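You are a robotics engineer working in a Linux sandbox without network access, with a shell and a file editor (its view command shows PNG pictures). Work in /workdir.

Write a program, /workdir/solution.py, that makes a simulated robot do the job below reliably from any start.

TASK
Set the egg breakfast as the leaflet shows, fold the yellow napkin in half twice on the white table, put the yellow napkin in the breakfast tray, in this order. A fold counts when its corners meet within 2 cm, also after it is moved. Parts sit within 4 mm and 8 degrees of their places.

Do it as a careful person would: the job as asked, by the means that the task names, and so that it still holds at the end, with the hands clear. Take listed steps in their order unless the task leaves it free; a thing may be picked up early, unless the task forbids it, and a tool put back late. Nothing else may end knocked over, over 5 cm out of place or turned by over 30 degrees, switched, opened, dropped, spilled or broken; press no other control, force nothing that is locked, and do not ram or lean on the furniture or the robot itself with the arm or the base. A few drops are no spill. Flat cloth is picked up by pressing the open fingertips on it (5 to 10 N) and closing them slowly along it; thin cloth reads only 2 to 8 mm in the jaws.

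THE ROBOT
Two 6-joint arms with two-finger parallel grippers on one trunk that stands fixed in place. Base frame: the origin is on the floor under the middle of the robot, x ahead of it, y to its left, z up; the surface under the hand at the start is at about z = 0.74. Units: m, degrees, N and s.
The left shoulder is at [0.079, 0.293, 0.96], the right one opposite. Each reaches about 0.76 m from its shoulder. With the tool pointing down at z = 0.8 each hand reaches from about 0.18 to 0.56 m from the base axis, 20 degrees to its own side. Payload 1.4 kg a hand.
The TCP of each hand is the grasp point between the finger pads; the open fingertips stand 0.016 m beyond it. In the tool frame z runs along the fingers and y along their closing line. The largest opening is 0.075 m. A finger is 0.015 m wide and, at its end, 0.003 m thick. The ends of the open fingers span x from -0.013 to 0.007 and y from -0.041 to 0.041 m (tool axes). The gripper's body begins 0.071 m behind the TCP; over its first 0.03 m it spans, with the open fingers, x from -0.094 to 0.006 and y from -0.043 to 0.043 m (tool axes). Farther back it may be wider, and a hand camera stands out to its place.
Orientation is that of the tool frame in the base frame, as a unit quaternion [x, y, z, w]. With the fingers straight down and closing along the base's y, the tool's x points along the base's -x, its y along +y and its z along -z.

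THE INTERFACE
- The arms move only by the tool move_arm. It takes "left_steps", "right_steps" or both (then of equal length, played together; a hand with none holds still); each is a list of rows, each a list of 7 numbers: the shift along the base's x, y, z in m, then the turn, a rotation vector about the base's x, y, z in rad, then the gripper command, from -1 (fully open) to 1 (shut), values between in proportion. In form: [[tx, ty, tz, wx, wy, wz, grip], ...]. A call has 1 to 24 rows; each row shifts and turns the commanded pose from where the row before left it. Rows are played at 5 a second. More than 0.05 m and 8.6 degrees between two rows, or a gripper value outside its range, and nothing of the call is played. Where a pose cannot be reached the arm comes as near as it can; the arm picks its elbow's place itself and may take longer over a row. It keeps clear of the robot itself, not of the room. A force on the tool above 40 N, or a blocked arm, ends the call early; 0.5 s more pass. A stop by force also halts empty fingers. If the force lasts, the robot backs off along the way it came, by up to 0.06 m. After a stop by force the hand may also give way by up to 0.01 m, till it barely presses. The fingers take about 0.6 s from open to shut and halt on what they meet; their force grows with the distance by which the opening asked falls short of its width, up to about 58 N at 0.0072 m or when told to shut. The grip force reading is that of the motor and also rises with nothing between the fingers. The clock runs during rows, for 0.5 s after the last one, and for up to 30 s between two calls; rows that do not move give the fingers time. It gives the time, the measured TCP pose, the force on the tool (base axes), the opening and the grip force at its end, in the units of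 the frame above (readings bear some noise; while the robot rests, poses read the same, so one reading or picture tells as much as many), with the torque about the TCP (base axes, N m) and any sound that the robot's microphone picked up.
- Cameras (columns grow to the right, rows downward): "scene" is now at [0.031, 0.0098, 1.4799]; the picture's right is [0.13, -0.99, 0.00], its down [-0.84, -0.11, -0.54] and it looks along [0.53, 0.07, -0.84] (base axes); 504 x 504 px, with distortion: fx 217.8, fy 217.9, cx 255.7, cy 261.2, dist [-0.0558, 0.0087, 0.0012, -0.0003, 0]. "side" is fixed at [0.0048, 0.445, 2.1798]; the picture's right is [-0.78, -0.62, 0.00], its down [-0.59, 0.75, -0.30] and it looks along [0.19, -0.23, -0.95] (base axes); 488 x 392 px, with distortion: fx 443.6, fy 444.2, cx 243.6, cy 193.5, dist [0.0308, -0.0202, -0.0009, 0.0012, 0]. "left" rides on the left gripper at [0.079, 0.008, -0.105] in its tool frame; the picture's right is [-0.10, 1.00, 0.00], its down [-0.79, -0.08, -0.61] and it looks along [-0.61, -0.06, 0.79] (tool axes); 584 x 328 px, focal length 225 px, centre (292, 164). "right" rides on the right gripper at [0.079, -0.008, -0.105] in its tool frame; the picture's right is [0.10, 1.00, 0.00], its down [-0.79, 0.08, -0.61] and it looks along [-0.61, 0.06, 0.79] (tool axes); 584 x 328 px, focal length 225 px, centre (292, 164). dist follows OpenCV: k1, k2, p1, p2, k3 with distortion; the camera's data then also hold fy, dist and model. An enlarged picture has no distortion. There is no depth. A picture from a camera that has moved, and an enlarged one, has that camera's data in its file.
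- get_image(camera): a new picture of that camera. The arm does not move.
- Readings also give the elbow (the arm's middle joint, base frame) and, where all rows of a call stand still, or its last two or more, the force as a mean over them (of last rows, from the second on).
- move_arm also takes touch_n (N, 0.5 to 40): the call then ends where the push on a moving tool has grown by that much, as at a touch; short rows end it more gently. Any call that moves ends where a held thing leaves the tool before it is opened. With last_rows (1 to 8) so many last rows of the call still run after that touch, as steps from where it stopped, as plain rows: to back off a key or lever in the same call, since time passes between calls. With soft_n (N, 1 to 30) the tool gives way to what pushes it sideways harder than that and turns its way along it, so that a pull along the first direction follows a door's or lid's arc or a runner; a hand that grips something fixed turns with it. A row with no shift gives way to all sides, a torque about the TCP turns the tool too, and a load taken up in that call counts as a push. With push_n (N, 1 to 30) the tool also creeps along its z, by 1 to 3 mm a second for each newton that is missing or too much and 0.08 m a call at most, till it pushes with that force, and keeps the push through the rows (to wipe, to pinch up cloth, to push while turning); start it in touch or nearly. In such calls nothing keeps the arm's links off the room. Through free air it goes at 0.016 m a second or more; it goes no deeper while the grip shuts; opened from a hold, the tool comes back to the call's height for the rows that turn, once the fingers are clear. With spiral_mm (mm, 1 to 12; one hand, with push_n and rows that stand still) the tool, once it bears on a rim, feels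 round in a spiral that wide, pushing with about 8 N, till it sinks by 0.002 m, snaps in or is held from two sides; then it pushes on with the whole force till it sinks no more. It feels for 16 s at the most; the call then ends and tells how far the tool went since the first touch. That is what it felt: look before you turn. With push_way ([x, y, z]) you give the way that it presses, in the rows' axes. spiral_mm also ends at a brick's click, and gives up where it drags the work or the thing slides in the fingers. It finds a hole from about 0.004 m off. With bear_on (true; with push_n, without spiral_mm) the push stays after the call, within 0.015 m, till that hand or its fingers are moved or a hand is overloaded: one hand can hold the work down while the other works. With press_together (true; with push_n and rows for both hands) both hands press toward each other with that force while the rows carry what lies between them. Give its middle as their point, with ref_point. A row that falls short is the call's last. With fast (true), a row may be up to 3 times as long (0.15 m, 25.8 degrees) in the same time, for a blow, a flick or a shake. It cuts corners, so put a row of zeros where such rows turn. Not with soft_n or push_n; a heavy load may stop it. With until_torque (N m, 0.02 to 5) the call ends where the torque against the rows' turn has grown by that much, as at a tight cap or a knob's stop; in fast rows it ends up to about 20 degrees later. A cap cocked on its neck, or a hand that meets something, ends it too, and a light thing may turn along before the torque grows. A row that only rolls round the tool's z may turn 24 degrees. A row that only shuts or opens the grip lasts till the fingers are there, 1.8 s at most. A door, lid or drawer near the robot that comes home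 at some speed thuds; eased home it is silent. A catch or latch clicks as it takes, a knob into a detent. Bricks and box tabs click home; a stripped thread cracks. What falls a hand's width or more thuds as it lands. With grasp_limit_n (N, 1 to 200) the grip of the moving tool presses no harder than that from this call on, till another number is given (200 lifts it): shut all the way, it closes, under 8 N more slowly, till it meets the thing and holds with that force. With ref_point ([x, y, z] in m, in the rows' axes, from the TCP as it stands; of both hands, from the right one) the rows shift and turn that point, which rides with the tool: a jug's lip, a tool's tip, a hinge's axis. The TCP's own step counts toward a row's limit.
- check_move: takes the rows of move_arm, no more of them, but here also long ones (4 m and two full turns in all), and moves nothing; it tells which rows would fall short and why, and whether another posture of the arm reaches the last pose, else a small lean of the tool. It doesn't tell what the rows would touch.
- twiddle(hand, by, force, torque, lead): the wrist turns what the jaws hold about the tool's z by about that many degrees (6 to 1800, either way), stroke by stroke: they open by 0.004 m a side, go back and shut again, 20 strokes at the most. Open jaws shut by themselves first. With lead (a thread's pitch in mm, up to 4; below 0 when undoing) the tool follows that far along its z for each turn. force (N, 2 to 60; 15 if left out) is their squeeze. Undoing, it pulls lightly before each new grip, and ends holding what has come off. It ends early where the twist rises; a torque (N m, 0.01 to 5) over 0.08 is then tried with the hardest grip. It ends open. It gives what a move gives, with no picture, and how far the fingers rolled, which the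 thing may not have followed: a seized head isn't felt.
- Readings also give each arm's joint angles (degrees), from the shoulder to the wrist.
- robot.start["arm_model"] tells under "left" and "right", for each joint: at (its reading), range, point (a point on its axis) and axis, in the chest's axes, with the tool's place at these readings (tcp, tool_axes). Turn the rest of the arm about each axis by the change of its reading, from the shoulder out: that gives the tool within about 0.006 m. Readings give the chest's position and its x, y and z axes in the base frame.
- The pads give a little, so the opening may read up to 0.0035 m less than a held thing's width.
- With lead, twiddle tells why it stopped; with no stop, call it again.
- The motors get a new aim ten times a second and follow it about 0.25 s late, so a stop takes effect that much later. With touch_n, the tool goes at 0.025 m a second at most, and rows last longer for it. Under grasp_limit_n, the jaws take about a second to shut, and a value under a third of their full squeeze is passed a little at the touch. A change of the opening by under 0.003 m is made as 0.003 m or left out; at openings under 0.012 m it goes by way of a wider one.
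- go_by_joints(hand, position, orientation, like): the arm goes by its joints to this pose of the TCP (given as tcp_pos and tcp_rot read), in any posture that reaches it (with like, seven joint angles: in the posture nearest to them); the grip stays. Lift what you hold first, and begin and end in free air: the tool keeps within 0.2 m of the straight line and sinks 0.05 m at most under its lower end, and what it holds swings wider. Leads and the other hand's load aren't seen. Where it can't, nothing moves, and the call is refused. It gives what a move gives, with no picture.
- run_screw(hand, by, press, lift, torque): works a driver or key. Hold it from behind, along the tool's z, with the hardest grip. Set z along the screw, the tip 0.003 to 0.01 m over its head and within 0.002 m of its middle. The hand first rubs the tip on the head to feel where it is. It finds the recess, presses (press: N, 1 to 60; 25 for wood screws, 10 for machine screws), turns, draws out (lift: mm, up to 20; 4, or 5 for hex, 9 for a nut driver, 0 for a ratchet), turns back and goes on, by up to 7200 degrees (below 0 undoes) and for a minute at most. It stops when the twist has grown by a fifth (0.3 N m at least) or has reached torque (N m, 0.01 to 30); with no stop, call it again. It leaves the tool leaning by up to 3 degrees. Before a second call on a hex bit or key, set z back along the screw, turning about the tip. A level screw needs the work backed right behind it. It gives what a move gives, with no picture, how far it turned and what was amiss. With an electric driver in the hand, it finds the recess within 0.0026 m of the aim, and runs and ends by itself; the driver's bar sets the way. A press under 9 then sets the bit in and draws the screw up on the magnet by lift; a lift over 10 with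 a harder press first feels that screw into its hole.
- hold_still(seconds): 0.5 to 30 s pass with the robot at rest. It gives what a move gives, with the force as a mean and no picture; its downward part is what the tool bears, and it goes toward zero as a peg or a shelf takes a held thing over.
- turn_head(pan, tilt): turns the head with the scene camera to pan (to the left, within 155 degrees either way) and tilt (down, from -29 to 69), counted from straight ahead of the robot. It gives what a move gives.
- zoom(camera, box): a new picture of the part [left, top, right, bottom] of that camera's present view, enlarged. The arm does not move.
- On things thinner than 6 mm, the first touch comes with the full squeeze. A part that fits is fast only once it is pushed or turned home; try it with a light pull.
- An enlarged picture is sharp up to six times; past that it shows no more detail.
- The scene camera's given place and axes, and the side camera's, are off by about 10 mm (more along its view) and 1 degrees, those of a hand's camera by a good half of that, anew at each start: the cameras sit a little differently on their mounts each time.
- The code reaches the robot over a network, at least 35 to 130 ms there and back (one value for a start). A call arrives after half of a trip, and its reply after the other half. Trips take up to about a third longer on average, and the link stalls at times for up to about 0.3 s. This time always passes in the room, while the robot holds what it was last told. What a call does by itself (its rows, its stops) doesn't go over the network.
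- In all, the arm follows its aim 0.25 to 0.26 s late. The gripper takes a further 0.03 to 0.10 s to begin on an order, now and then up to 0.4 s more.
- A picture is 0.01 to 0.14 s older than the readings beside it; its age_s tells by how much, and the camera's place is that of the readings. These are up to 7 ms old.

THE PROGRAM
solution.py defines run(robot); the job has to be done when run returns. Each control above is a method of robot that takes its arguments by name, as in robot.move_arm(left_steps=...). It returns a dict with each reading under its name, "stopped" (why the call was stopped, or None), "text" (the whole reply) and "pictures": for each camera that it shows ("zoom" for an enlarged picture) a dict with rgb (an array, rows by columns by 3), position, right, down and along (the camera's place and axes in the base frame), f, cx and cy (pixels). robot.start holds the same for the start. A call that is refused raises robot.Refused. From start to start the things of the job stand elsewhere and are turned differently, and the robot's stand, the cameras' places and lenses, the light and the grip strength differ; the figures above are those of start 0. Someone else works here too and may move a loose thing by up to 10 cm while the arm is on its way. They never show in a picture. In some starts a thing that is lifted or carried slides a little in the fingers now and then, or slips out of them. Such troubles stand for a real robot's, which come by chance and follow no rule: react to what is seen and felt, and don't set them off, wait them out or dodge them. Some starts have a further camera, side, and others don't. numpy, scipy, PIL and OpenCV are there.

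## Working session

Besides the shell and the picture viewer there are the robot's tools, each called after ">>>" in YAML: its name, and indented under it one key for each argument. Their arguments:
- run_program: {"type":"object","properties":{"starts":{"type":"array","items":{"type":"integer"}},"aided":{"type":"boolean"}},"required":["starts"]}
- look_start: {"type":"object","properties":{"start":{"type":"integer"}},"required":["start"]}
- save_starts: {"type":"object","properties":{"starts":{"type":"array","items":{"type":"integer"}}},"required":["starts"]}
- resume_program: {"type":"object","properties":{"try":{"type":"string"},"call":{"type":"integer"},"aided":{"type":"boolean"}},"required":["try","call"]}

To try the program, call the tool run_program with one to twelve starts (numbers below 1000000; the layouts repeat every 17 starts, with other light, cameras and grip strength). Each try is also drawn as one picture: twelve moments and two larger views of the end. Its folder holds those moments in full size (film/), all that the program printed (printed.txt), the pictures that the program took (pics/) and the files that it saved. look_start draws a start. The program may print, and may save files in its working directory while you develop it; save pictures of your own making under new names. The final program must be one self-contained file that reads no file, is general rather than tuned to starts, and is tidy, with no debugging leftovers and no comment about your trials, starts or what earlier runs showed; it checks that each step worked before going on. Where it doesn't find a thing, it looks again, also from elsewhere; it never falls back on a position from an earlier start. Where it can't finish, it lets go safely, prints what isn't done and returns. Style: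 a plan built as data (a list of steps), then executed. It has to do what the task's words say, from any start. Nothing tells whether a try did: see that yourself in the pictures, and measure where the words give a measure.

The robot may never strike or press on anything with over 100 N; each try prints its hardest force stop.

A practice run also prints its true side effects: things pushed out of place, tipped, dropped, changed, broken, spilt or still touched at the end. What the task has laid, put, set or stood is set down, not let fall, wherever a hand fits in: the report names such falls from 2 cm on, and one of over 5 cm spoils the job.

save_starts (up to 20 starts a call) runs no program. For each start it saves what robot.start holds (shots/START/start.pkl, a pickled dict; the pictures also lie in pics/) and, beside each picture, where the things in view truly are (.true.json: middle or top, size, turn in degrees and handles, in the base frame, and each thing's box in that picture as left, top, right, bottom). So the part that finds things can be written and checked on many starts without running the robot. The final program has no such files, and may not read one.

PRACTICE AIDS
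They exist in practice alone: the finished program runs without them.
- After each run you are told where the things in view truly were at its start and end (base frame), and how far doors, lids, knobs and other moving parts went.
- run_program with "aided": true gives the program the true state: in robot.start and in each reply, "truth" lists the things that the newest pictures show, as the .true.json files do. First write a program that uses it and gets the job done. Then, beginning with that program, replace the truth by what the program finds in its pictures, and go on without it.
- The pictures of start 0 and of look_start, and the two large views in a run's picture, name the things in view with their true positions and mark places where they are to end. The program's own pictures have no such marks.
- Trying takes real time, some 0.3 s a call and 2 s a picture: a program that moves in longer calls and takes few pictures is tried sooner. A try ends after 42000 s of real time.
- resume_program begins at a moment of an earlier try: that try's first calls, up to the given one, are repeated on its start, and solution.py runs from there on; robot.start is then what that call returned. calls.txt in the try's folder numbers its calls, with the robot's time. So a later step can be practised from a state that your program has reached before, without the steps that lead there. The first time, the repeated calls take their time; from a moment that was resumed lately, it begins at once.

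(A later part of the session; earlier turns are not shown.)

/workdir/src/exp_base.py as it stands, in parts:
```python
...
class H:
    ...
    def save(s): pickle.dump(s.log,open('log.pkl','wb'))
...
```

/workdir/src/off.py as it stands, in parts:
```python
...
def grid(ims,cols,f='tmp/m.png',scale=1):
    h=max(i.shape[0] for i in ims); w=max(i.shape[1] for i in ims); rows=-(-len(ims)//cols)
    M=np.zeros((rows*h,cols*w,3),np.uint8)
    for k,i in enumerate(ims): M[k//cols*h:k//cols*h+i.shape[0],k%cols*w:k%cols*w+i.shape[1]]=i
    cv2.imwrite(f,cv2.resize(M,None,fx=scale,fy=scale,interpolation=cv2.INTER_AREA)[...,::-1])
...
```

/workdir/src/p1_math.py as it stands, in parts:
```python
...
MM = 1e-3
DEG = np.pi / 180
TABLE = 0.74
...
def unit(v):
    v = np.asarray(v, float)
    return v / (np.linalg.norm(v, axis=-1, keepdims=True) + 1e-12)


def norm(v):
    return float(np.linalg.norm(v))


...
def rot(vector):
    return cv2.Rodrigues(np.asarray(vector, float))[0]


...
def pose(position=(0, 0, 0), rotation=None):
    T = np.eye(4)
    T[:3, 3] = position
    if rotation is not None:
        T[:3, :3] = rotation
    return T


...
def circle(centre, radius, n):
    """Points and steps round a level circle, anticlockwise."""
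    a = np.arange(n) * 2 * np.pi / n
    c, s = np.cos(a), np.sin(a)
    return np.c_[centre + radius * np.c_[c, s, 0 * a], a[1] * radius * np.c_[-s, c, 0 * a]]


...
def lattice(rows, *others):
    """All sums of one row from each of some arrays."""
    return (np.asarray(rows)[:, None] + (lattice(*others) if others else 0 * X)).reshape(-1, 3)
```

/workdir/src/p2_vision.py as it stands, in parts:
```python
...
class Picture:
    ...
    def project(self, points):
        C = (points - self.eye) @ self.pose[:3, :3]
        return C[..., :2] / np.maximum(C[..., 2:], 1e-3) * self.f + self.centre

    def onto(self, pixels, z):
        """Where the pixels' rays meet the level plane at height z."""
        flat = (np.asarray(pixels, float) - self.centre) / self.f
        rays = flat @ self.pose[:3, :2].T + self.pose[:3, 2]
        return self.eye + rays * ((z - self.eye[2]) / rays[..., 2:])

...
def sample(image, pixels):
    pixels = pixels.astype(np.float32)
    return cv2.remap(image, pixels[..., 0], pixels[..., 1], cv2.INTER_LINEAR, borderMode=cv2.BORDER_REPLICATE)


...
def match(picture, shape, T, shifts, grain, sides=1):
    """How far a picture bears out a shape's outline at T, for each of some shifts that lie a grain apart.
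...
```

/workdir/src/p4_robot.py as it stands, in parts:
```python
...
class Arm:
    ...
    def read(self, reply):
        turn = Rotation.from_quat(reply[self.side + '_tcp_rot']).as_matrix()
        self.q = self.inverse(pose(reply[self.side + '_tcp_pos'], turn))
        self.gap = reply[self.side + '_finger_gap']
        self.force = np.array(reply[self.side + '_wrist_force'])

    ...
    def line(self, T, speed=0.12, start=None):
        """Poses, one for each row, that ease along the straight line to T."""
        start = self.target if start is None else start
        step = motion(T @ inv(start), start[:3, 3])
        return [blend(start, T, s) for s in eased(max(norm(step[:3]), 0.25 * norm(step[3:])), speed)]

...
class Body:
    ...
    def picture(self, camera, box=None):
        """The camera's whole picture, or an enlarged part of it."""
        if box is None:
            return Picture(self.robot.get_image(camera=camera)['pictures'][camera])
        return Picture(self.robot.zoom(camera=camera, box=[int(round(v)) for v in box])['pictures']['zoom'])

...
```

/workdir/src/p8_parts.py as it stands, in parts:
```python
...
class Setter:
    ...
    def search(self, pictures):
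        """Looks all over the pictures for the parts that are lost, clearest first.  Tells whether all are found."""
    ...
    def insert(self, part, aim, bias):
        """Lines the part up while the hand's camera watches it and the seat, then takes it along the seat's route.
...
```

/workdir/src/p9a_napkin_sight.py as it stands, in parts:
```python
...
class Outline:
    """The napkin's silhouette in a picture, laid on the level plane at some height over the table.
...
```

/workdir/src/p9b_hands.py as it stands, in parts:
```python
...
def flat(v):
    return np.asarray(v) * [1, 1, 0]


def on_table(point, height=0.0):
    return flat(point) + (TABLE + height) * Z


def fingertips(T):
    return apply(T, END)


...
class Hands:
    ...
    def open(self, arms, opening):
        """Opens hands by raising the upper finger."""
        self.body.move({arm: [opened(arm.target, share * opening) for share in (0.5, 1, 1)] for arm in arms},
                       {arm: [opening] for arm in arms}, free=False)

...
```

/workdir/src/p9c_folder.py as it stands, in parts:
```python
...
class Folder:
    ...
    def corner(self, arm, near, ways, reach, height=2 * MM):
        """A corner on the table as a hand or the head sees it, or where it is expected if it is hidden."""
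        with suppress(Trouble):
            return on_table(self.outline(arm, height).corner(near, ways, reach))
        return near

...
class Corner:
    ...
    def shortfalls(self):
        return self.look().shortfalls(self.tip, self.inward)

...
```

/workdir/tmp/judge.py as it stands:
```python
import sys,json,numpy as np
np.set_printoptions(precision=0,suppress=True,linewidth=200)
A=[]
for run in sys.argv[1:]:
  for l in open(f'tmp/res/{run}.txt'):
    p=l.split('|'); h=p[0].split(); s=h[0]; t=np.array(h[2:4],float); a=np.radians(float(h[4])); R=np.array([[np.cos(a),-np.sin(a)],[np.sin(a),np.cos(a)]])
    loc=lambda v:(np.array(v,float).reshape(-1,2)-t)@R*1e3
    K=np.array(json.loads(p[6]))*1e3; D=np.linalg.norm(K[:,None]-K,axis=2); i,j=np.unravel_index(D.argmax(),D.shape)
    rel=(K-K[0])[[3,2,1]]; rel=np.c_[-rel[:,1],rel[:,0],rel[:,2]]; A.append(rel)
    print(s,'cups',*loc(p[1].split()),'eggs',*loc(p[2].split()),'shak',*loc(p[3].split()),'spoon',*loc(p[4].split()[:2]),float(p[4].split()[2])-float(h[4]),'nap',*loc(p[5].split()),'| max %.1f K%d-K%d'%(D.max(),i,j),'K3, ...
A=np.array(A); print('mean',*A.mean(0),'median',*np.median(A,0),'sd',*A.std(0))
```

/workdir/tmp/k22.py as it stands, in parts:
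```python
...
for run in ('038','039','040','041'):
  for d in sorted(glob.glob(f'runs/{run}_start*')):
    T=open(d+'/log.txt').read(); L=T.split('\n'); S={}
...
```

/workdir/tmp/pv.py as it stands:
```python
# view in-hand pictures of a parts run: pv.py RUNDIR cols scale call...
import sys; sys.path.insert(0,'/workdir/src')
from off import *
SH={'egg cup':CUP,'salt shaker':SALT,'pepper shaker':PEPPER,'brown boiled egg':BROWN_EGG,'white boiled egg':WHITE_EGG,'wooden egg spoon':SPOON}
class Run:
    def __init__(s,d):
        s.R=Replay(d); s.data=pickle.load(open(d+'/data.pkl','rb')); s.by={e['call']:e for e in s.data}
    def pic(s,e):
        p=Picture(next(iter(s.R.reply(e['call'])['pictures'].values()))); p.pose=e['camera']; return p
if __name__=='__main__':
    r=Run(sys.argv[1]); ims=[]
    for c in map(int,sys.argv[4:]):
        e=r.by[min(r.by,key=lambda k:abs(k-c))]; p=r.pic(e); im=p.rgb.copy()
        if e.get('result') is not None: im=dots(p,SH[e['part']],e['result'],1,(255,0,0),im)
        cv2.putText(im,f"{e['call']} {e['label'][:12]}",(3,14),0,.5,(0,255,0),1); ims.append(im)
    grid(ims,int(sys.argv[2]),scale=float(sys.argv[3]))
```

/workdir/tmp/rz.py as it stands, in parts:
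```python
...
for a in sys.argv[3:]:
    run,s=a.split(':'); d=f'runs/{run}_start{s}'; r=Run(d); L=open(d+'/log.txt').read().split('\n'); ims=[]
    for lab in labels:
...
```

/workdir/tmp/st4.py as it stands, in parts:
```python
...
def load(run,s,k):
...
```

View /workdir/tmp/m.png

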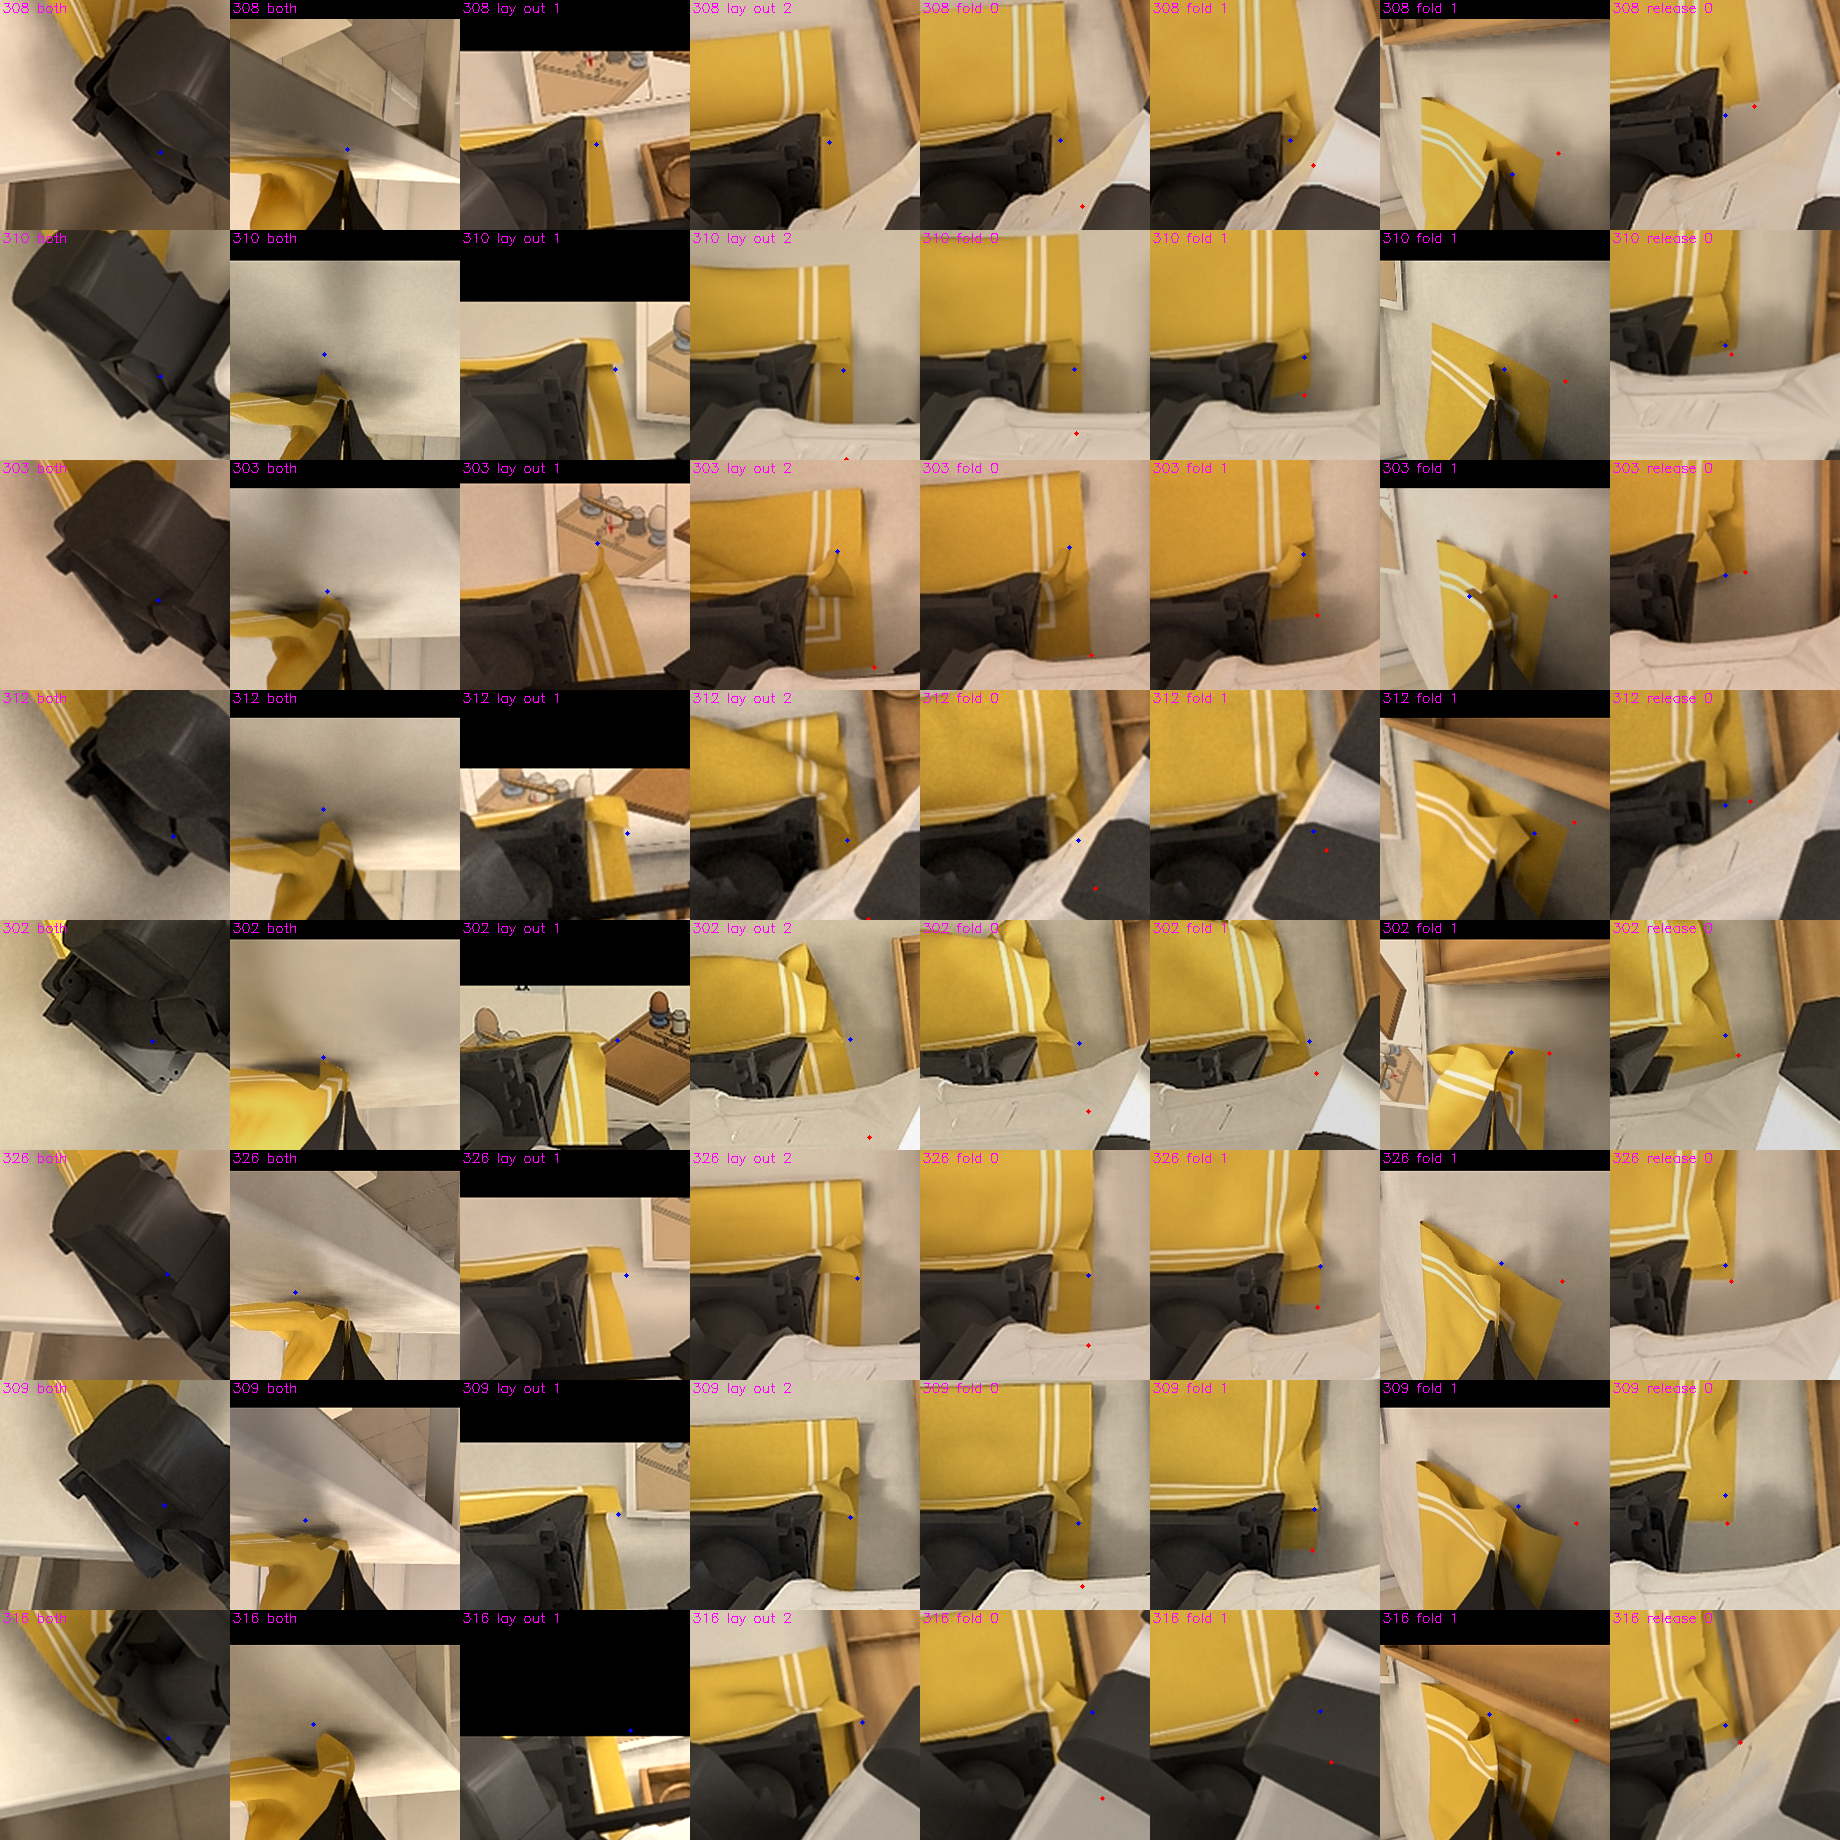

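```bash
cd /workdir && sed -n 1,75p src/p2_vision.py; grep -n "def look" -A32 src/p5*.py; cat src/off.py | head -40
```

```text
# ---------------------------------------------------------------- pictures and outline fitting

class Picture:
    """An undistorted picture.  Its channels are log brightness, log red/blue and log red/green."""

    def __init__(self, data):
        self.rgb = data['rgb']
        self.size = np.array(self.rgb.shape[1::-1])
        self.pose = self.placed(data)
        self.f, self.centre = data['f'], np.array([data['cx'], data['cy']]) - 0.5
        log = np.log(cv2.GaussianBlur(self.rgb.astype(np.float32), (0, 0), 0.7) + 12)
        self.channels = np.dstack([log.mean(2), log[..., 0] - log[..., 2], log[..., 0] - log[..., 1]])
        self.blocked, self.blurred = np.zeros(self.rgb.shape[:2], np.uint8), {}

    @staticmethod
    def placed(data):
        """The camera's pose as the robot gives it."""
        axes = np.array([data['right'], data['down'], data['along']]).T
        return pose(data['position'], Rotation.from_matrix(axes).as_matrix())

    def copy(self):
        other = copy.copy(self)
        other.blocked = self.blocked.copy()
        return other

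    @property
    def eye(self):
        return self.pose[:3, 3]

    def depth(self, points):
        return (points - self.eye) @ self.pose[:3, 2]

    def project(self, points):
        C = (points - self.eye) @ self.pose[:3, :3]
        return C[..., :2] / np.maximum(C[..., 2:], 1e-3) * self.f + self.centre

    def onto(self, pixels, z):
        """Where the pixels' rays meet the level plane at height z."""
        flat = (np.asarray(pixels, float) - self.centre) / self.f
        rays = flat @ self.pose[:3, :2].T + self.pose[:3, 2]
        return self.eye + rays * ((z - self.eye[2]) / rays[..., 2:])

    def scale(self, point):
        """Pixels to the metre at a point."""
        return self.f / max(float(self.depth(point)), 0.08)

    def slopes(self, blur):
        """The steps of the channels to the right and downwards, at a scale of so many pixels."""
        blur = 0.8 * 1.4 ** round(np.log(max(blur / 0.8, 1)) / np.log(1.4))
        if blur not in self.blurred:
            smooth = cv2.GaussianBlur(self.channels, (0, 0), np.sqrt(blur ** 2 - 0.49))
            self.blurred[blur] = [np.gradient(smooth, axis=axis) * np.float32(blur / 0.8) for axis in (1, 0)]
        return self.blurred[blur]

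    def white(self):
        """The channels of the white table, which is most of what is bright at its height."""
        pixels = self.project(lattice(np.arange(0.3, 0.66, 0.01)[:, None] * X + TABLE * Z,
                                      np.arange(-0.7, 0.3, 0.01)[:, None] * Y))
        values = sample(self.channels, pixels[None, self.shows(pixels)])[0]
        values = values[values[:, 1] <= np.percentile(values[:, 1], 20) + 0.3]
        return np.median(values[values[:, 0] >= np.median(values[:, 0])], axis=0)

    def shows(self, pixels, border=3):
        inside = ((pixels > border) & (pixels < self.size - 1 - border)).all(-1)
        at = np.clip(pixels, 0, self.size - 1).astype(int)
        return inside & (self.blocked[at[..., 1], at[..., 0]] == 0)

    def block(self, points, grow=2):
        """Rules out the part of the picture that a convex body covers."""
        points = points[self.depth(points) > 0.01]
        if len(points) > 2:
            hull = cv2.convexHull(np.clip(self.project(points), -3e4, 3e4).astype(np.int32))
            cv2.fillConvexPoly(self.blocked, hull, 1)
            cv2.polylines(self.blocked, [hull], True, 1, 2 * int(grow) + 1)
70:    def look(self, arm=None, around=None):
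71-        """A picture with its true pose: the whole view, or one enlarged to hold the points `around`."""
72-        name = arm.side if arm else 'scene'
73-        lens, camera = self.body.lenses[name], self.camera(arm, self.x)
74-        picture = self.body.picture(name, None if around is None else frame(lens, apply(inv(camera), around)))
75-        picture.pose = camera
76-        if arm:
77-            for hull in Fingers(arm.gap).hulls():
78-                picture.block(apply(arm.pose, hull), 3 * picture.f / lens['f'])
79-        return picture
80-
81-    def observe(self, camera, relative, slack, fitted, least):
82-        """Learns from a good fit of a shape whose pose in the camera's frame is relative(x)."""
83-        T = camera @ relative(self.x)
84-        steps = 1e-5 * np.eye(len(self.x))
85-        H = np.array([motion(camera @ relative(self.x + step) @ inv(T), T[:3, 3]) for step in steps]).T / 1e-5
86-        S = H @ self.P @ H.T + slack
87-        fit = fitted(T, S)
88-        if fit.support < least or fit.count < 20 or fit.strain > 60:
89-            return None
90-        self.update(H, S, fit.x, np.linalg.inv(fit.information / 4 + np.linalg.inv(S)))
91-        return fit
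92-
93-    def see_tray(self, arm, pictures, within, load=(), search=False, least=0.3, hint=None):
94-        """Learns from the tray's edges, which lie `within` some distance of where they should, or have to be searched for.
95-
96-        A hint is a pose at which the tray has been seen in these pictures.
97-        """
98-        def fitted(T, doubt):
99-            fits = [Fit(shape, pictures, T, doubt, within)]
100-            if hint is not None:
101-                fits.append(Fit(shape, pictures, T, doubt, 3 * MM, x=motion(hint @ inv(T), T[:3, 3])))
102-            ways, turns = ((X, Y), (0, -4, 4, -8, 8)) if arm else ((X, Y, 2.5 * unit(pictures[0].eye - T[:3, 3])), (0, -1, 1))
# offline helpers
import glob, json, pickle, sys, time
exec(''.join(open(f).read() for f in sorted(glob.glob('/workdir/src/p[0-9]*.py'))))
np.set_printoptions(precision=2,suppress=True,linewidth=220,legacy='1.25')
def loadd(f):
    d=json.load(open(f.replace('.png','.json'))); d['rgb']=cv2.imread(f)[...,::-1].copy(); return d
def load(f): return Picture(loadd(f))
def draw(p,P,col=(255,0,255),k=1,im=None):
    im=cv2.resize(p.rgb,None,fx=k,fy=k,interpolation=cv2.INTER_CUBIC) if im is None else im
    P=P[p.depth(P)>0.01]
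    for u in (p.project(P)+.5)*k-.5:
        if 0<=u[0]<im.shape[1]-2 and 0<=u[1]<im.shape[0]-2: x,y=int(u[0]+.5),int(u[1]+.5); im[y:y+2,x:x+2]=col
    return im
def overlay(p,shape,T,col=(255,0,255),k=1,im=None):
    return draw(p,apply(T,np.vstack([e for e,_ in shape.edges(apply(inv(T),p.eye),p.f)])[:,:3]),col,k,im)
def grid(ims,cols,f='tmp/m.png',scale=1):
    h=max(i.shape[0] for i in ims); w=max(i.shape[1] for i in ims); rows=-(-len(ims)//cols)
    M=np.zeros((rows*h,cols*w,3),np.uint8)
    for k,i in enumerate(ims): M[k//cols*h:k//cols*h+i.shape[0],k%cols*w:k%cols*w+i.shape[1]]=i
    cv2.imwrite(f,cv2.resize(M,None,fx=scale,fy=scale,interpolation=cv2.INTER_AREA)[...,::-1])
class Replay:
    """Plays back a run's replies."""
    class Refused(Exception): pass
    class End(BaseException): pass
    def __init__(s,d,strict=False):
        s.d=d; s.log=pickle.load(open(d+'/log.pkl','rb')); s.k=0; s.strict=strict
        files=sorted(glob.glob(d+'/pics/*.png')); nums=sorted({int(f.split('/')[-1].split('_')[0]) for f in files})
        ks=[k for k,l in enumerate(s.log) if l[2].get('pictures')]
        s.num=dict(zip(ks,nums)) if len(ks)==len(nums) else dict(zip(ks[::-1],nums[::-1])); s.start=s.reply(0)
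    def reply(s,k):
        r=dict(s.log[k][2]); r['pictures']={c:dict(v,rgb=cv2.imread(f'{s.d}/pics/{s.num[k]:03d}_{c}.png')[...,::-1].copy()) for c,v in r.get('pictures',{}).items()}
        return r
    def __getattr__(s,name):
        def call(**k):
            s.k+=1
            if s.k>=len(s.log) or s.log[s.k][0]!=name: raise Replay.End(f'replay ends at {s.k}: {name}')
            return s.reply(s.k)
        return call
def mkpic(o):
    c=o['cam']; p=Picture(dict(rgb=o['rgb'],position=c[:3,3],right=c[:3,0],down=c[:3,1],along=c[:3,2],f=o['f'],cx=o['c'][0]+.5,cy=o['c'][1]+.5)); p.blocked=o['blocked']; return p
```

```bash
cd /workdir && cat > tmp/st5.py <<'E'
import sys,re; sys.path.insert(0,'tmp'); sys.path.insert(0,'src')
from pv import *
def stripe(picture,origin,along,across,span,reach,turns):
    """outer->inner stripe pair running along; returns offset of inner (37.2) stripe at origin, slope"""
    steps=np.arange(*reach)*MM; fits=[]
    blue=np.log(cv2.GaussianBlur(picture.rgb[...,2].astype(np.float32),(0,0),.7)+30)
    for turn in turns:
        way=along+np.tan(turn*DEG)*across
        pts=lattice(origin+np.arange(*span,2)[:,None]*MM*way,steps[:,None]*across).reshape(-1,len(steps),3)
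        v=sample(blue,picture.project(pts)); ridge=np.clip(np.minimum(v[:,4:-4]-v[:,:-8],v[:,4:-4]-v[:,8:]),0,.3).mean(0)
        sc=ridge[10:-10]+.6*ridge[:-20]-ridge[20:]
        fits.append((sc.max(),steps[14+sc.argmax()],turn))
    return max(fits)
rows=[]; ims=[]
lab=sys.argv[1]; H0=float(sys.argv[2])*MM
for run in ('038','039','040','041'):
  for d in sorted(glob.glob(f'runs/{run}_start*')):
    L=open(d+'/log.txt').read().split('\n'); S={}
    for l in L:
        m=re.search(r'^\[(\d+).*\] +(fold \d|release \d|FOLD \d|lay out \d) \[\[',l)
        if m: S[m.group(2)]=int(m.group(1))
    if 'FOLD 1' not in S: continue
    r=Run(d); last=[k for k in S if re.match(r'fold \d',k)][-1 if lab=='last' else -2]; rel=[k for k in S if k.startswith('release')][-1]
    e=r.by[S[last]]; p=r.pic(e); K=e['K']; Kr=r.by[S[rel]]['K']; left=unit(flat(K[1]-K[0])); ahead=np.cross(left,Z); row=[int(d[-3:])]
    for a,sg,lo,hi in ((1,1,0,3),(0,-1,1,2)):
        tip=on_table(fingertips(e['arms'][a]),H0); inward=sg*left
        n=stripe(p,tip,inward,ahead,(5,100),(-35,55),np.arange(-12,13,2)); s=stripe(p,tip,ahead,inward,(12,70),(-40,40),np.arange(-16,17,2))
        B=np.c_[ahead,inward]*1e3; row+=[n[0],n[1]*1e3,n[2],s[0],s[1]*1e3,s[2],*((Kr[hi]-tip)@B),*((K[lo]-tip)@B),*((Kr[lo]-tip)@B)]
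        if a==int(sys.argv[3]):
            u,v=np.meshgrid(np.arange(-50,130),np.arange(80,-45,-1)); q=p.project(tip+u[...,None]*MM*inward+v[...,None]*MM*ahead).astype(np.float32)
            im=cv2.remap(p.rgb,q[...,0],q[...,1],cv2.INTER_CUBIC); P=lambda u,v:(int(u+50),int(80-v))
            cv2.line(im,P(0,n[1]*1e3),P(100,n[1]*1e3+100*np.tan(n[2]*DEG)),(255,0,0)); cv2.line(im,P(s[1]*1e3,0),P(s[1]*1e3+70*np.tan(s[2]*DEG),70),(255,0,0))
            cv2.circle(im,P(*((Kr[hi]-tip)@B)[::-1]),2,(0,0,255),-1); cv2.putText(im,d[-3:],(2,12),0,.4,(255,0,255)); ims.append(im)
    rows.append(row)
R=np.array(rows); np.save('tmp/st5.npy',R); grid(ims,8,scale=1.25)
for name,o in (('R',1),('L',13)):
    A=R[:,o:o+12]; ok=(A[:,0]>.08)&(A[:,3]>.08); A=A[ok]
    print(name,'n',ok.sum(),'near',A[:,1].mean().round(1),A[:,1].std().round(1),'side',A[:,4].mean().round(1),A[:,4].std().round(1))
    for nm,x,y in (('ahead',A[:,[1,2,5]],A[:,6]),('side',A[:,[4,5,2]],A[:,7])):
        c=np.linalg.lstsq(np.c_[x,x[:,0]*0+1],y,rcond=None)[0]; print(' ',nm,'sd',y.std().round(1),'diff',(y-x[:,0]).mean().round(1),(y-x[:,0]).std().round(1),'fit',c,(y-np.c_[x,x[:,0]*0+1]@c).std().round(1))
    print('  lower',A[:,8:10].mean(0),A[:,8:10].std(0),'moved',(A[:,10:12]-A[:,8:10]).mean(0),(A[:,10:12]-A[:,8:10]).std(0))
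E
python3 tmp/st5.py last 8 1
```

```text
R n 48 near 9.5 5.9 side 4.3 4.9
  ahead sd 8.6 diff -35.9 7.0 fit [  0.9    0.53   0.21 -33.61] 6.9
  side sd 6.2 diff -30.6 4.6 fit [  0.89   0.45  -0.41 -30.94] 4.3
  lower [-29.64 -34.22] [3.57 5.51] moved [-2.12  1.21] [4.72 2.29]
L n 47 near 3.3 7.3 side 23.7 1.8
  ahead sd 4.0 diff -29.2 8.0 fit [  0.07   0.47   0.13 -25.64] 3.8
  side sd 3.3 diff -41.7 3.7 fit [  0.36   0.3    0.06 -27.14] 3.1
  lower [-30.6  -19.14] [4.17 3.72] moved [ 0.7  -1.73] [1.02 1.65]
```

View /workdir/tmp/m.png

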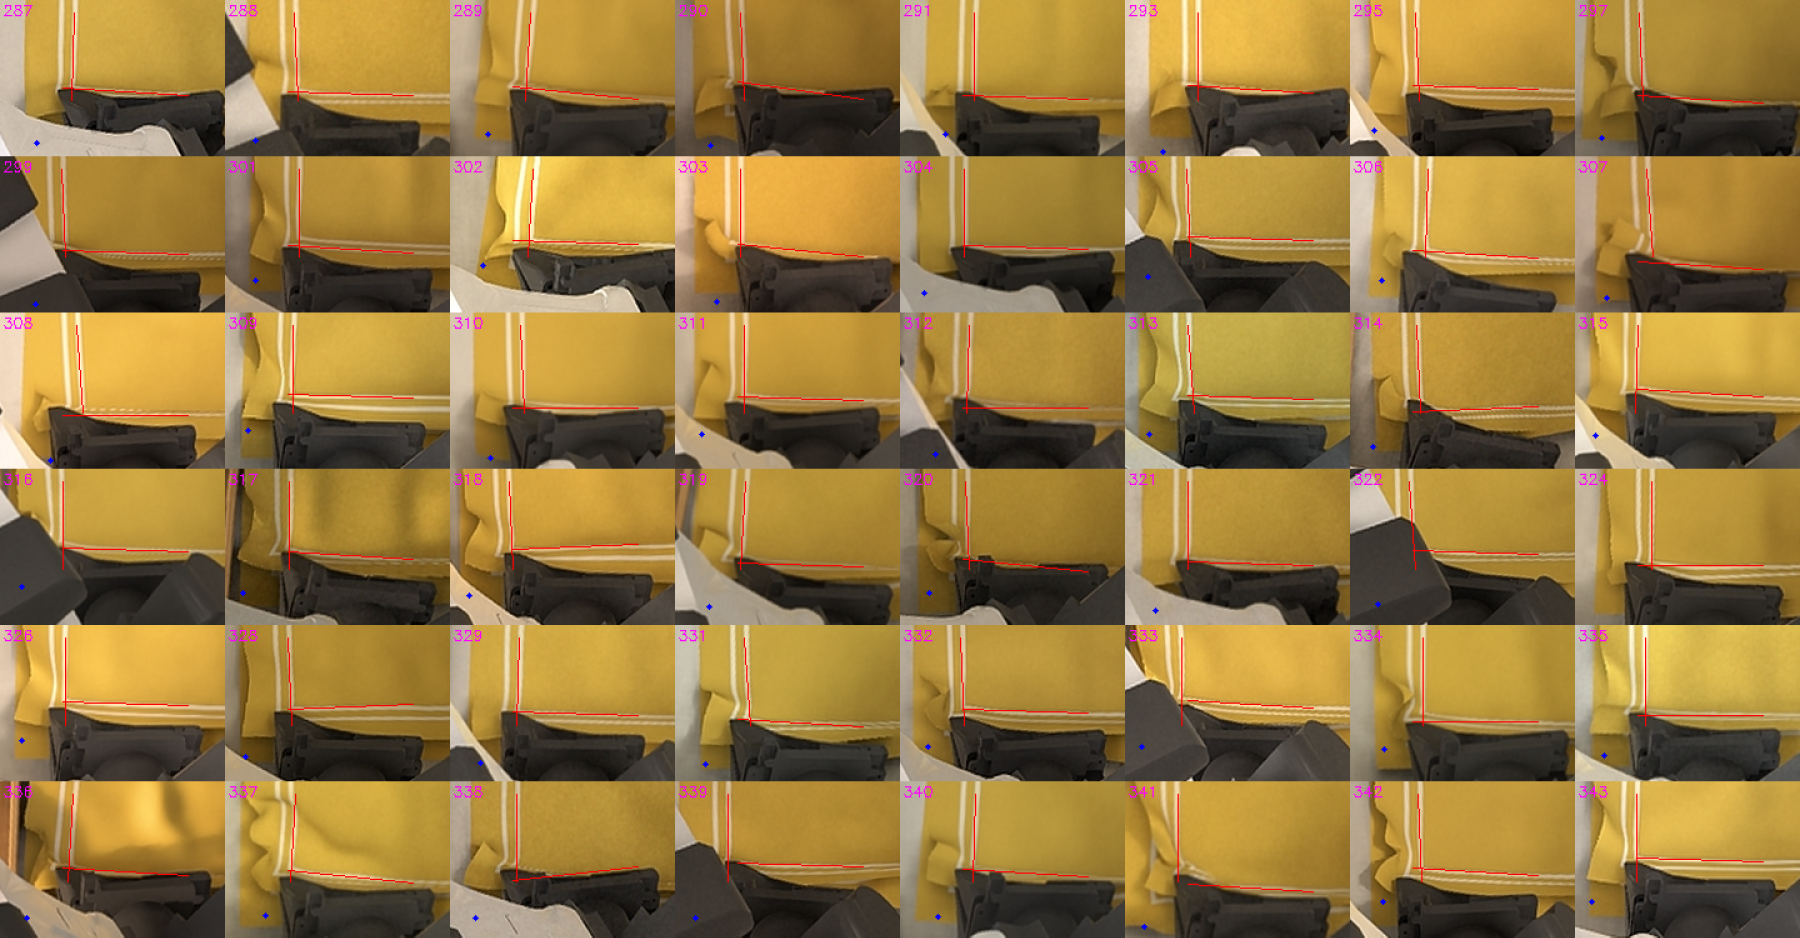

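```bash
cd /workdir && python3 - <<'E'
import numpy as np
np.set_printoptions(precision=2,suppress=True,linewidth=200)
R=np.load('tmp/st5.npy'); A=R[:,1:13]; res=A[:,6]-A[:,1]+37
k22={int(r[0]):r for r in np.load('tmp/k22.npy')}
print('start near turn side turn | K3A K3I | K0A K0I | m0A | res | rel res | K0z preZ skew')
for i in np.argsort(res):
    a=A[i]; q=k22.get(int(R[i,0])); print(int(R[i,0]),'%5.2f'%a[0],*['%4.0f'%x for x in a[[1,2,4,5]]],'|',*['%4.0f'%x for x in a[6:10]],'| %4.0f | %4.0f | %4.0f'%(a[10]-a[8],res[i],res[i]-(a[10]-a[8])),q[[8,13,5]] if q is not None else '')
e=A[:,6]-A[:,10]; x=A[:,1]-A[:,8]
print('rel sd',e.std(),'resid',(e-x).std(),np.polyfit(x,e,1),(e-np.polyval(np.polyfit(x,e,1),x)).std())
e=A[:,7]-A[:,11]; x=A[:,4]-A[:,9]
print('rel sd',e.std(),'resid',(e-x).std(),np.polyfit(x,e,1),(e-np.polyval(np.polyfit(x,e,1),x)).std())
E
```

```text
start near turn side turn | K3A K3I | K0A K0I | m0A | res | rel res | K0z preZ skew
293  0.23   12   -4    8    0 |  -41  -20  -26  -29 |   -3 |  -16 |  -13 [ 0. -4. -8.]
290  0.18   15   -8    5   -2 |  -37  -21  -29  -32 |   -1 |  -15 |  -14 [ 0. -3. -4.]
324  0.25    3    0   11    0 |  -49  -20  -33  -34 |  -24 |  -15 |    9 [ 0.  1. -4.]
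303  0.17   10   -6    2    0 |  -36  -17  -25  -33 |   -2 |   -9 |   -8 [ 0. 16. -2.]
339  0.28   15   -2   -8    0 |  -29  -34  -25  -47 |   -0 |   -7 |   -7 [ 0.  6. -1.]
287  0.21   10   -4    7    2 |  -34  -21  -25  -29 |   -2 |   -7 |   -5 [  0.   5. -10.]
322  0.22   15   -2    2   -4 |  -29  -27  -34  -38 |   -0 |   -7 |   -7 [ 0. -2. -2.]
299  0.29    5   -2    2   -2 |  -39  -22  -27  -39 |   -0 |   -7 |   -7 [ 0. 16. -5.]
329  0.19   11   -2    3    2 |  -30  -26  -29  -34 |    0 |   -4 |   -4 [ 0.  8. -3.]
310  0.15    4    0    9   -2 |  -37  -17  -33  -25 |   -9 |   -4 |    5 [ 0.  6. -7.]
336  0.17   11   -4    4    4 |  -29  -29  -27  -31 |   -1 |   -3 |   -2 [ 0. -4. -5.]
288  0.24    7   -2    8   -2 |  -33  -26  -25  -31 |    0 |   -3 |   -3 [ 0.  9. -2.]
321  0.18    6   -2    0    0 |  -33  -26  -32  -35 |   -5 |   -2 |    3 [  0.   3. -10.]
289  0.22   11   -6   10    4 |  -27  -20  -27  -29 |   -6 |   -1 |    5 [ 0.  2. -3.]
340  0.20   10   -4    8    2 |  -28  -19  -28  -36 |   -1 |   -1 |   -0 [ 0.  5. -4.]
328  0.42   13    2    3   -2 |  -25  -33  -30  -35 |    0 |   -1 |   -1 [ 0.  4. -1.]
304  0.28    9   -2    1    0 |  -29  -30  -31  -34 |   -0 |   -1 |   -1 [  0.   5. -10.]
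333  0.23   20   -4   -5    0 |  -18  -36  -27  -45 |    0 |   -1 |   -1 [ 0. -8. -3.]
315  0.15   19   -4   -2    2 |  -19  -33  -29  -36 |   -2 |   -1 |    1 [ 0.  4. -2.]
312  0.21    4    0    3    2 |  -33  -22  -30  -41 |    1 |   -0 |   -1 [ 0. -2. -2.]
318  0.42   16    2    0   -2 |  -21  -35  -32  -38 |    0 |   -0 |   -0 [ 0. 10. -1.]
295  0.30   12   -2    5   -2 |  -25  -31  -26  -30 |    0 |    0 |    0 [ 0.  7. -2.]
337  0.29    9   -6    2    4 |  -27  -18  -32  -38 |    0 |    1 |    1 [ 0.  8. -4.]
331  0.11    5   -4   10   -4 |  -31  -26  -29  -27 |   -2 |    1 |    3 [ 0.  4. -3.]
308  0.25   -2    0   16   -4 |  -38  -10  -35  -30 |   -0 |    1 |    1 [ 0.  4. -3.]
343  0.30   19   -2   -1    0 |  -17  -37  -28  -36 |   -0 |    1 |    1 [ 0.  4. -2.]
319  0.11    5   -2    2    4 |  -31  -22  -31  -37 |   -2 |    1 |    3 [  0.   1. -10.]
297  0.22    4   -4    4   -2 |  -31  -28  -27  -43 |   -1 |    2 |    3 [ 0.  0. -5.]
341  0.13   -2   -4   -8    0 |  -36  -34  -40  -53 |  -20 |    3 |   22 [12. -2. -5.]
317  0.28   14   -4    1    0 |  -20  -36  -31  -37 |    1 |    3 |    2 [ 0. 10. -6.]
305  0.29   16   -2    2   -2 |  -17  -32  -28  -37 |    3 |    4 |    1 [ 0.  7. -2.]
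335  0.15    8    0    6    0 |  -24  -27  -31  -34 |   -1 |    5 |    6 [ 0.  1. -3.]
316  0.26   17   -2    0    0 |  -15  -32  -28  -42 |   -0 |    5 |    5 [ 0.  8. -5.]
326  0.30   19   -2    2    0 |  -12  -33  -25  -36 |    1 |    6 |    5 [ 0.  3. -2.]
291  0.25    4   -2    9    0 |  -27  -13  -26  -27 |   -2 |    6 |    8 [ 0. -6. -3.]
313  0.09   14   -2    5   -4 |  -17  -30  -31  -35 |   -1 |    6 |    7 [ 0.  5. -1.]
338  0.11    1    6    3    0 |  -30  -30  -34  -31 |  -10 |    6 |   16 [13.  5. -9.]
332  0.26   13   -2    1   -2 |  -17  -27  -35  -36 |    1 |    7 |    6 [ 0. 10. -5.]
311  0.22   13   -2    5    0 |  -17  -28  -32  -32 |   -1 |    7 |    8 [ 0. -1. -4.]
307  0.18   -4   -4   12   -4 |  -34  -25  -34  -31 |   -4 |    7 |   11 [ 4.  3. -6.]
309  0.41   15   -2    4    0 |  -15  -31  -33  -34 |   -3 |    7 |   10 [ 0. -4. -3.]
314  0.24    1    2    6   -2 |  -27  -32  -29  -28 |   -1 |    9 |    9 [ 0. 13. -3.]
301  0.22    9   -4    9    0 |  -19  -25  -24  -27 |   -1 |    9 |   10 [ 0.  9. -2.]
342  0.29   11   -4    7   -2 |  -17  -24  -35  -27 |    0 |    9 |    9 [ 0.  6. -1.]
320  0.11    8   -6    5   -2 |  -19  -26  -31  -34 |   -1 |   10 |   11 [ 0. 10. -2.]
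306  0.18    5   -4   10    2 |  -19  -24  -27  -32 |   -1 |   13 |   14 [ 0.  7. -4.]
334  0.11    3    0    8    0 |  -20  -23  -35  -27 |   -2 |   14 |   16 [ 9. 15. -8.]
302  0.27   13   -2   12    4 |   -7  -23  -23  -33 |   -1 |   17 |   18 [  0.  -9. -12.]
rel sd 8.553231368247332 resid 7.5404191615452545 [  0.77 -24.62] 7.427731771822419
rel sd 5.757693833131046 resid 4.305094398490198 [  1.1  -35.47] 4.29202827113711
```

```bash
cd /workdir && cat > tmp/u1.py <<'E'
# shortfalls seen in the hand pictures of an unaided run, from fold 1 on
import sys,re; sys.path.insert(0,'tmp'); sys.path.insert(0,'src')
from pv import *
run=sys.argv[1]
for d in sorted(glob.glob(f'runs/{run}_start*')):
    F=sorted(glob.glob(d+'/pics/*.png')); names=[f.split('/')[-1][:-4] for f in F]; kinds=''.join(n.split('_')[1][0] for n in names)
    k=[m.end() for m in re.finditer('lrlrz',kinds)][-1]; out=[]; stage=0
    for f,n in zip(F[k:],names[k:]):
        if 'zoom' in n: out.append('|'); continue
        p=load(f); al=p.pose[:3,2]
        try:
            blue=p.channels.reshape(-1,3); w=blue[blue[:,1]<=np.percentile(blue[:,1],30)+.1]; w=np.median(w[w[:,0]>=np.median(w[:,0])],0)
            tool=p.pose[:3,:3]@np.array([[-.1,1,0],[-.79,-.08,-.61],[-.61,-.06,.79]])[:,2]
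            if tool[2]>-.9: out.append('.'); continue
            o=Outline(p,w,.002); C=o.points; g=p.onto(np.array([292.,140]),TABLE)
            best=[]
            for inward in (unit([1,-1,0]),unit([1,1,0])):
                try:
                    t=o.corner(g,[rot(t*DEG*Z)@-inward for t in (45,-45)],.09); best.append((norm(t-g),inward[1]>0,[round(x[0]*1e3) for x in o.shortfalls(t,inward)]))
                except Trouble: pass
            b=min(best); out.append(('R' if b[1] else 'L')+str(b[2]).replace(' ',''))
        except Exception as e: out.append('?')
    print(d[-3:],' '.join(out))
E
python3 tmp/u1.py 042; python3 tmp/judge.py 042 | sed 's/cups.*| max/max/'
```

```text
344 L[7,5] L[7,5] L[7,3] L[7,3] L[9,2] L[5,4] L[6,1] L[6,1] R[0,0] R[0,0] | | . . . | . . | R[0,0] R[0,0] | | . L[4,0] L[0,0] | |
345 L[1,0] L[0,0] R[3,14] R[2,14] R[4,16] R[0,2] | | . | . . | R[12,5] R[13,1] R[14,3] R[2,2] | | . L[12,8] L[14,7] L[15,6] L[2,6] | |
346 L[0,0] L[0,0] R[6,13] R[6,3] R[7,2] R[3,2] R[3,2] R[2,1] | | . | . . | R[0,7] R[0,6] R[0,6] R[0,1] | | . . L[2,9] L[1,10] | |
347 L[10,0] L[9,0] L[8,0] L[6,0] L[5,0] L[2,0] R[0,0] R[5,21] R[6,17] R[2,17] R[3,14] R[5,5] R[5,5] R[5,2] | | . . | . . | R[0,0] R[0,0] | | . . L[11,0] L[11,0] | |
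348 L[4,0] L[2,2] R[0,0] R[0,0] | | . . | . . | R[10,16] R[8,15] R[8,14] R[8,2] | | . L[12,15] L[13,14] L[13,14] L[11,10] L[12,8] L[2,9] | |
349 L[4,2] L[4,3] R[0,4] R[0,2] | | . | . . | R[1,4] R[3,2] | | . L[8,8] L[8,9] | |
350 L[1,1] L[1,1] R[28,15] R[5,11] | | . | . . | R[0,0] R[0,0] | | . L[2,0] ? | |
351 L[5,1] L[6,0] R[5,12] R[2,11] R[1,15] R[2,0] | | . | . . | R[1,1] R[0,1] | | . . L[6,4] L[3,6] | |
352 L[5,0] L[3,2] R[3,0] R[6,0] | | . | . . | R[0,1] R[0,0] | | . L[2,6] L[3,6] | |
353 L[1,1] L[0,2] R[0,12] R[0,9] R[0,8] R[1,4] | | . | . . | R[5,3] R[4,3] | | . L[9,11] L[10,11] | |
354 L[8,0] L[6,2] R[8,0] R[8,0] | | . | . . | R[4,9] R[8,7] R[9,9] R[2,9] | | . L[23,33] L[17,31] | |
355 L[9,1] L[6,3] L[4,4] L[3,4] R[0,11] R[0,10] R[0,11] R[3,3] | | . | . . | R[0,15] R[0,15] R[0,16] R[0,8] R[0,6] R[1,0] | | . L[5,7] L[7,0] | |
344 max 12.9 K0-K1 K3,K2,K1: [-2.  2.  5.] [-5.  0.  5.] [-11.   3.   6.]
345 max 25.1 K2-K3 K3,K2,K1: [14. -9.  1.] [-8.  3.  3.] [-4.  1.  7.]
346 max 13.1 K0-K1 K3,K2,K1: [ 8. -1.  2.] [9. 2. 5.] [11.  5.  5.]
347 max 21.4 K1-K3 K3,K2,K1: [14.  8.  4.] [10.  9.  4.] [-7. 11.  1.]
348 max 13.2 K0-K1 K3,K2,K1: [4. 1. 1.] [9. 4. 1.] [12.  5.  2.]
349 max 16.9 K0-K3 K3,K2,K1: [16.  5.  2.] [ 9. 10.  1.] [ 4. 12.  2.]
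350 max 17.8 K1-K2 K3,K2,K1: [7. 2. 1.] [ 11. -10.   1.] [-1.  3.  3.]
351 max 15.0 K0-K2 K3,K2,K1: [  1. -10.  -1.] [  1. -15.   0.] [  5. -10.   2.]
352 max 8.3 K0-K1 K3,K2,K1: [5. 2. 1.] [ 3. -4.  1.] [ 8. -1.  2.]
353 max 19.2 K1-K3 K3,K2,K1: [17. -3.  0.] [15.  8.  1.] [ 9. 13.  7.]
354 max 22.4 K0-K2 K3,K2,K1: [-2.  6.  3.] [ 2. 22.  4.] [ 8. 18.  6.]
355 max 22.7 K0-K2 K3,K2,K1: [2. 4. 5.] [17. -1. 15.] [-0.  8. 16.]
mean [7. 1. 2.] [6. 2. 3.] [3. 6. 5.] median [6. 2. 2.] [9. 2. 2.] [4. 5. 4.] sd [7. 5. 2.] [7. 9. 4.] [7. 7. 4.]
```

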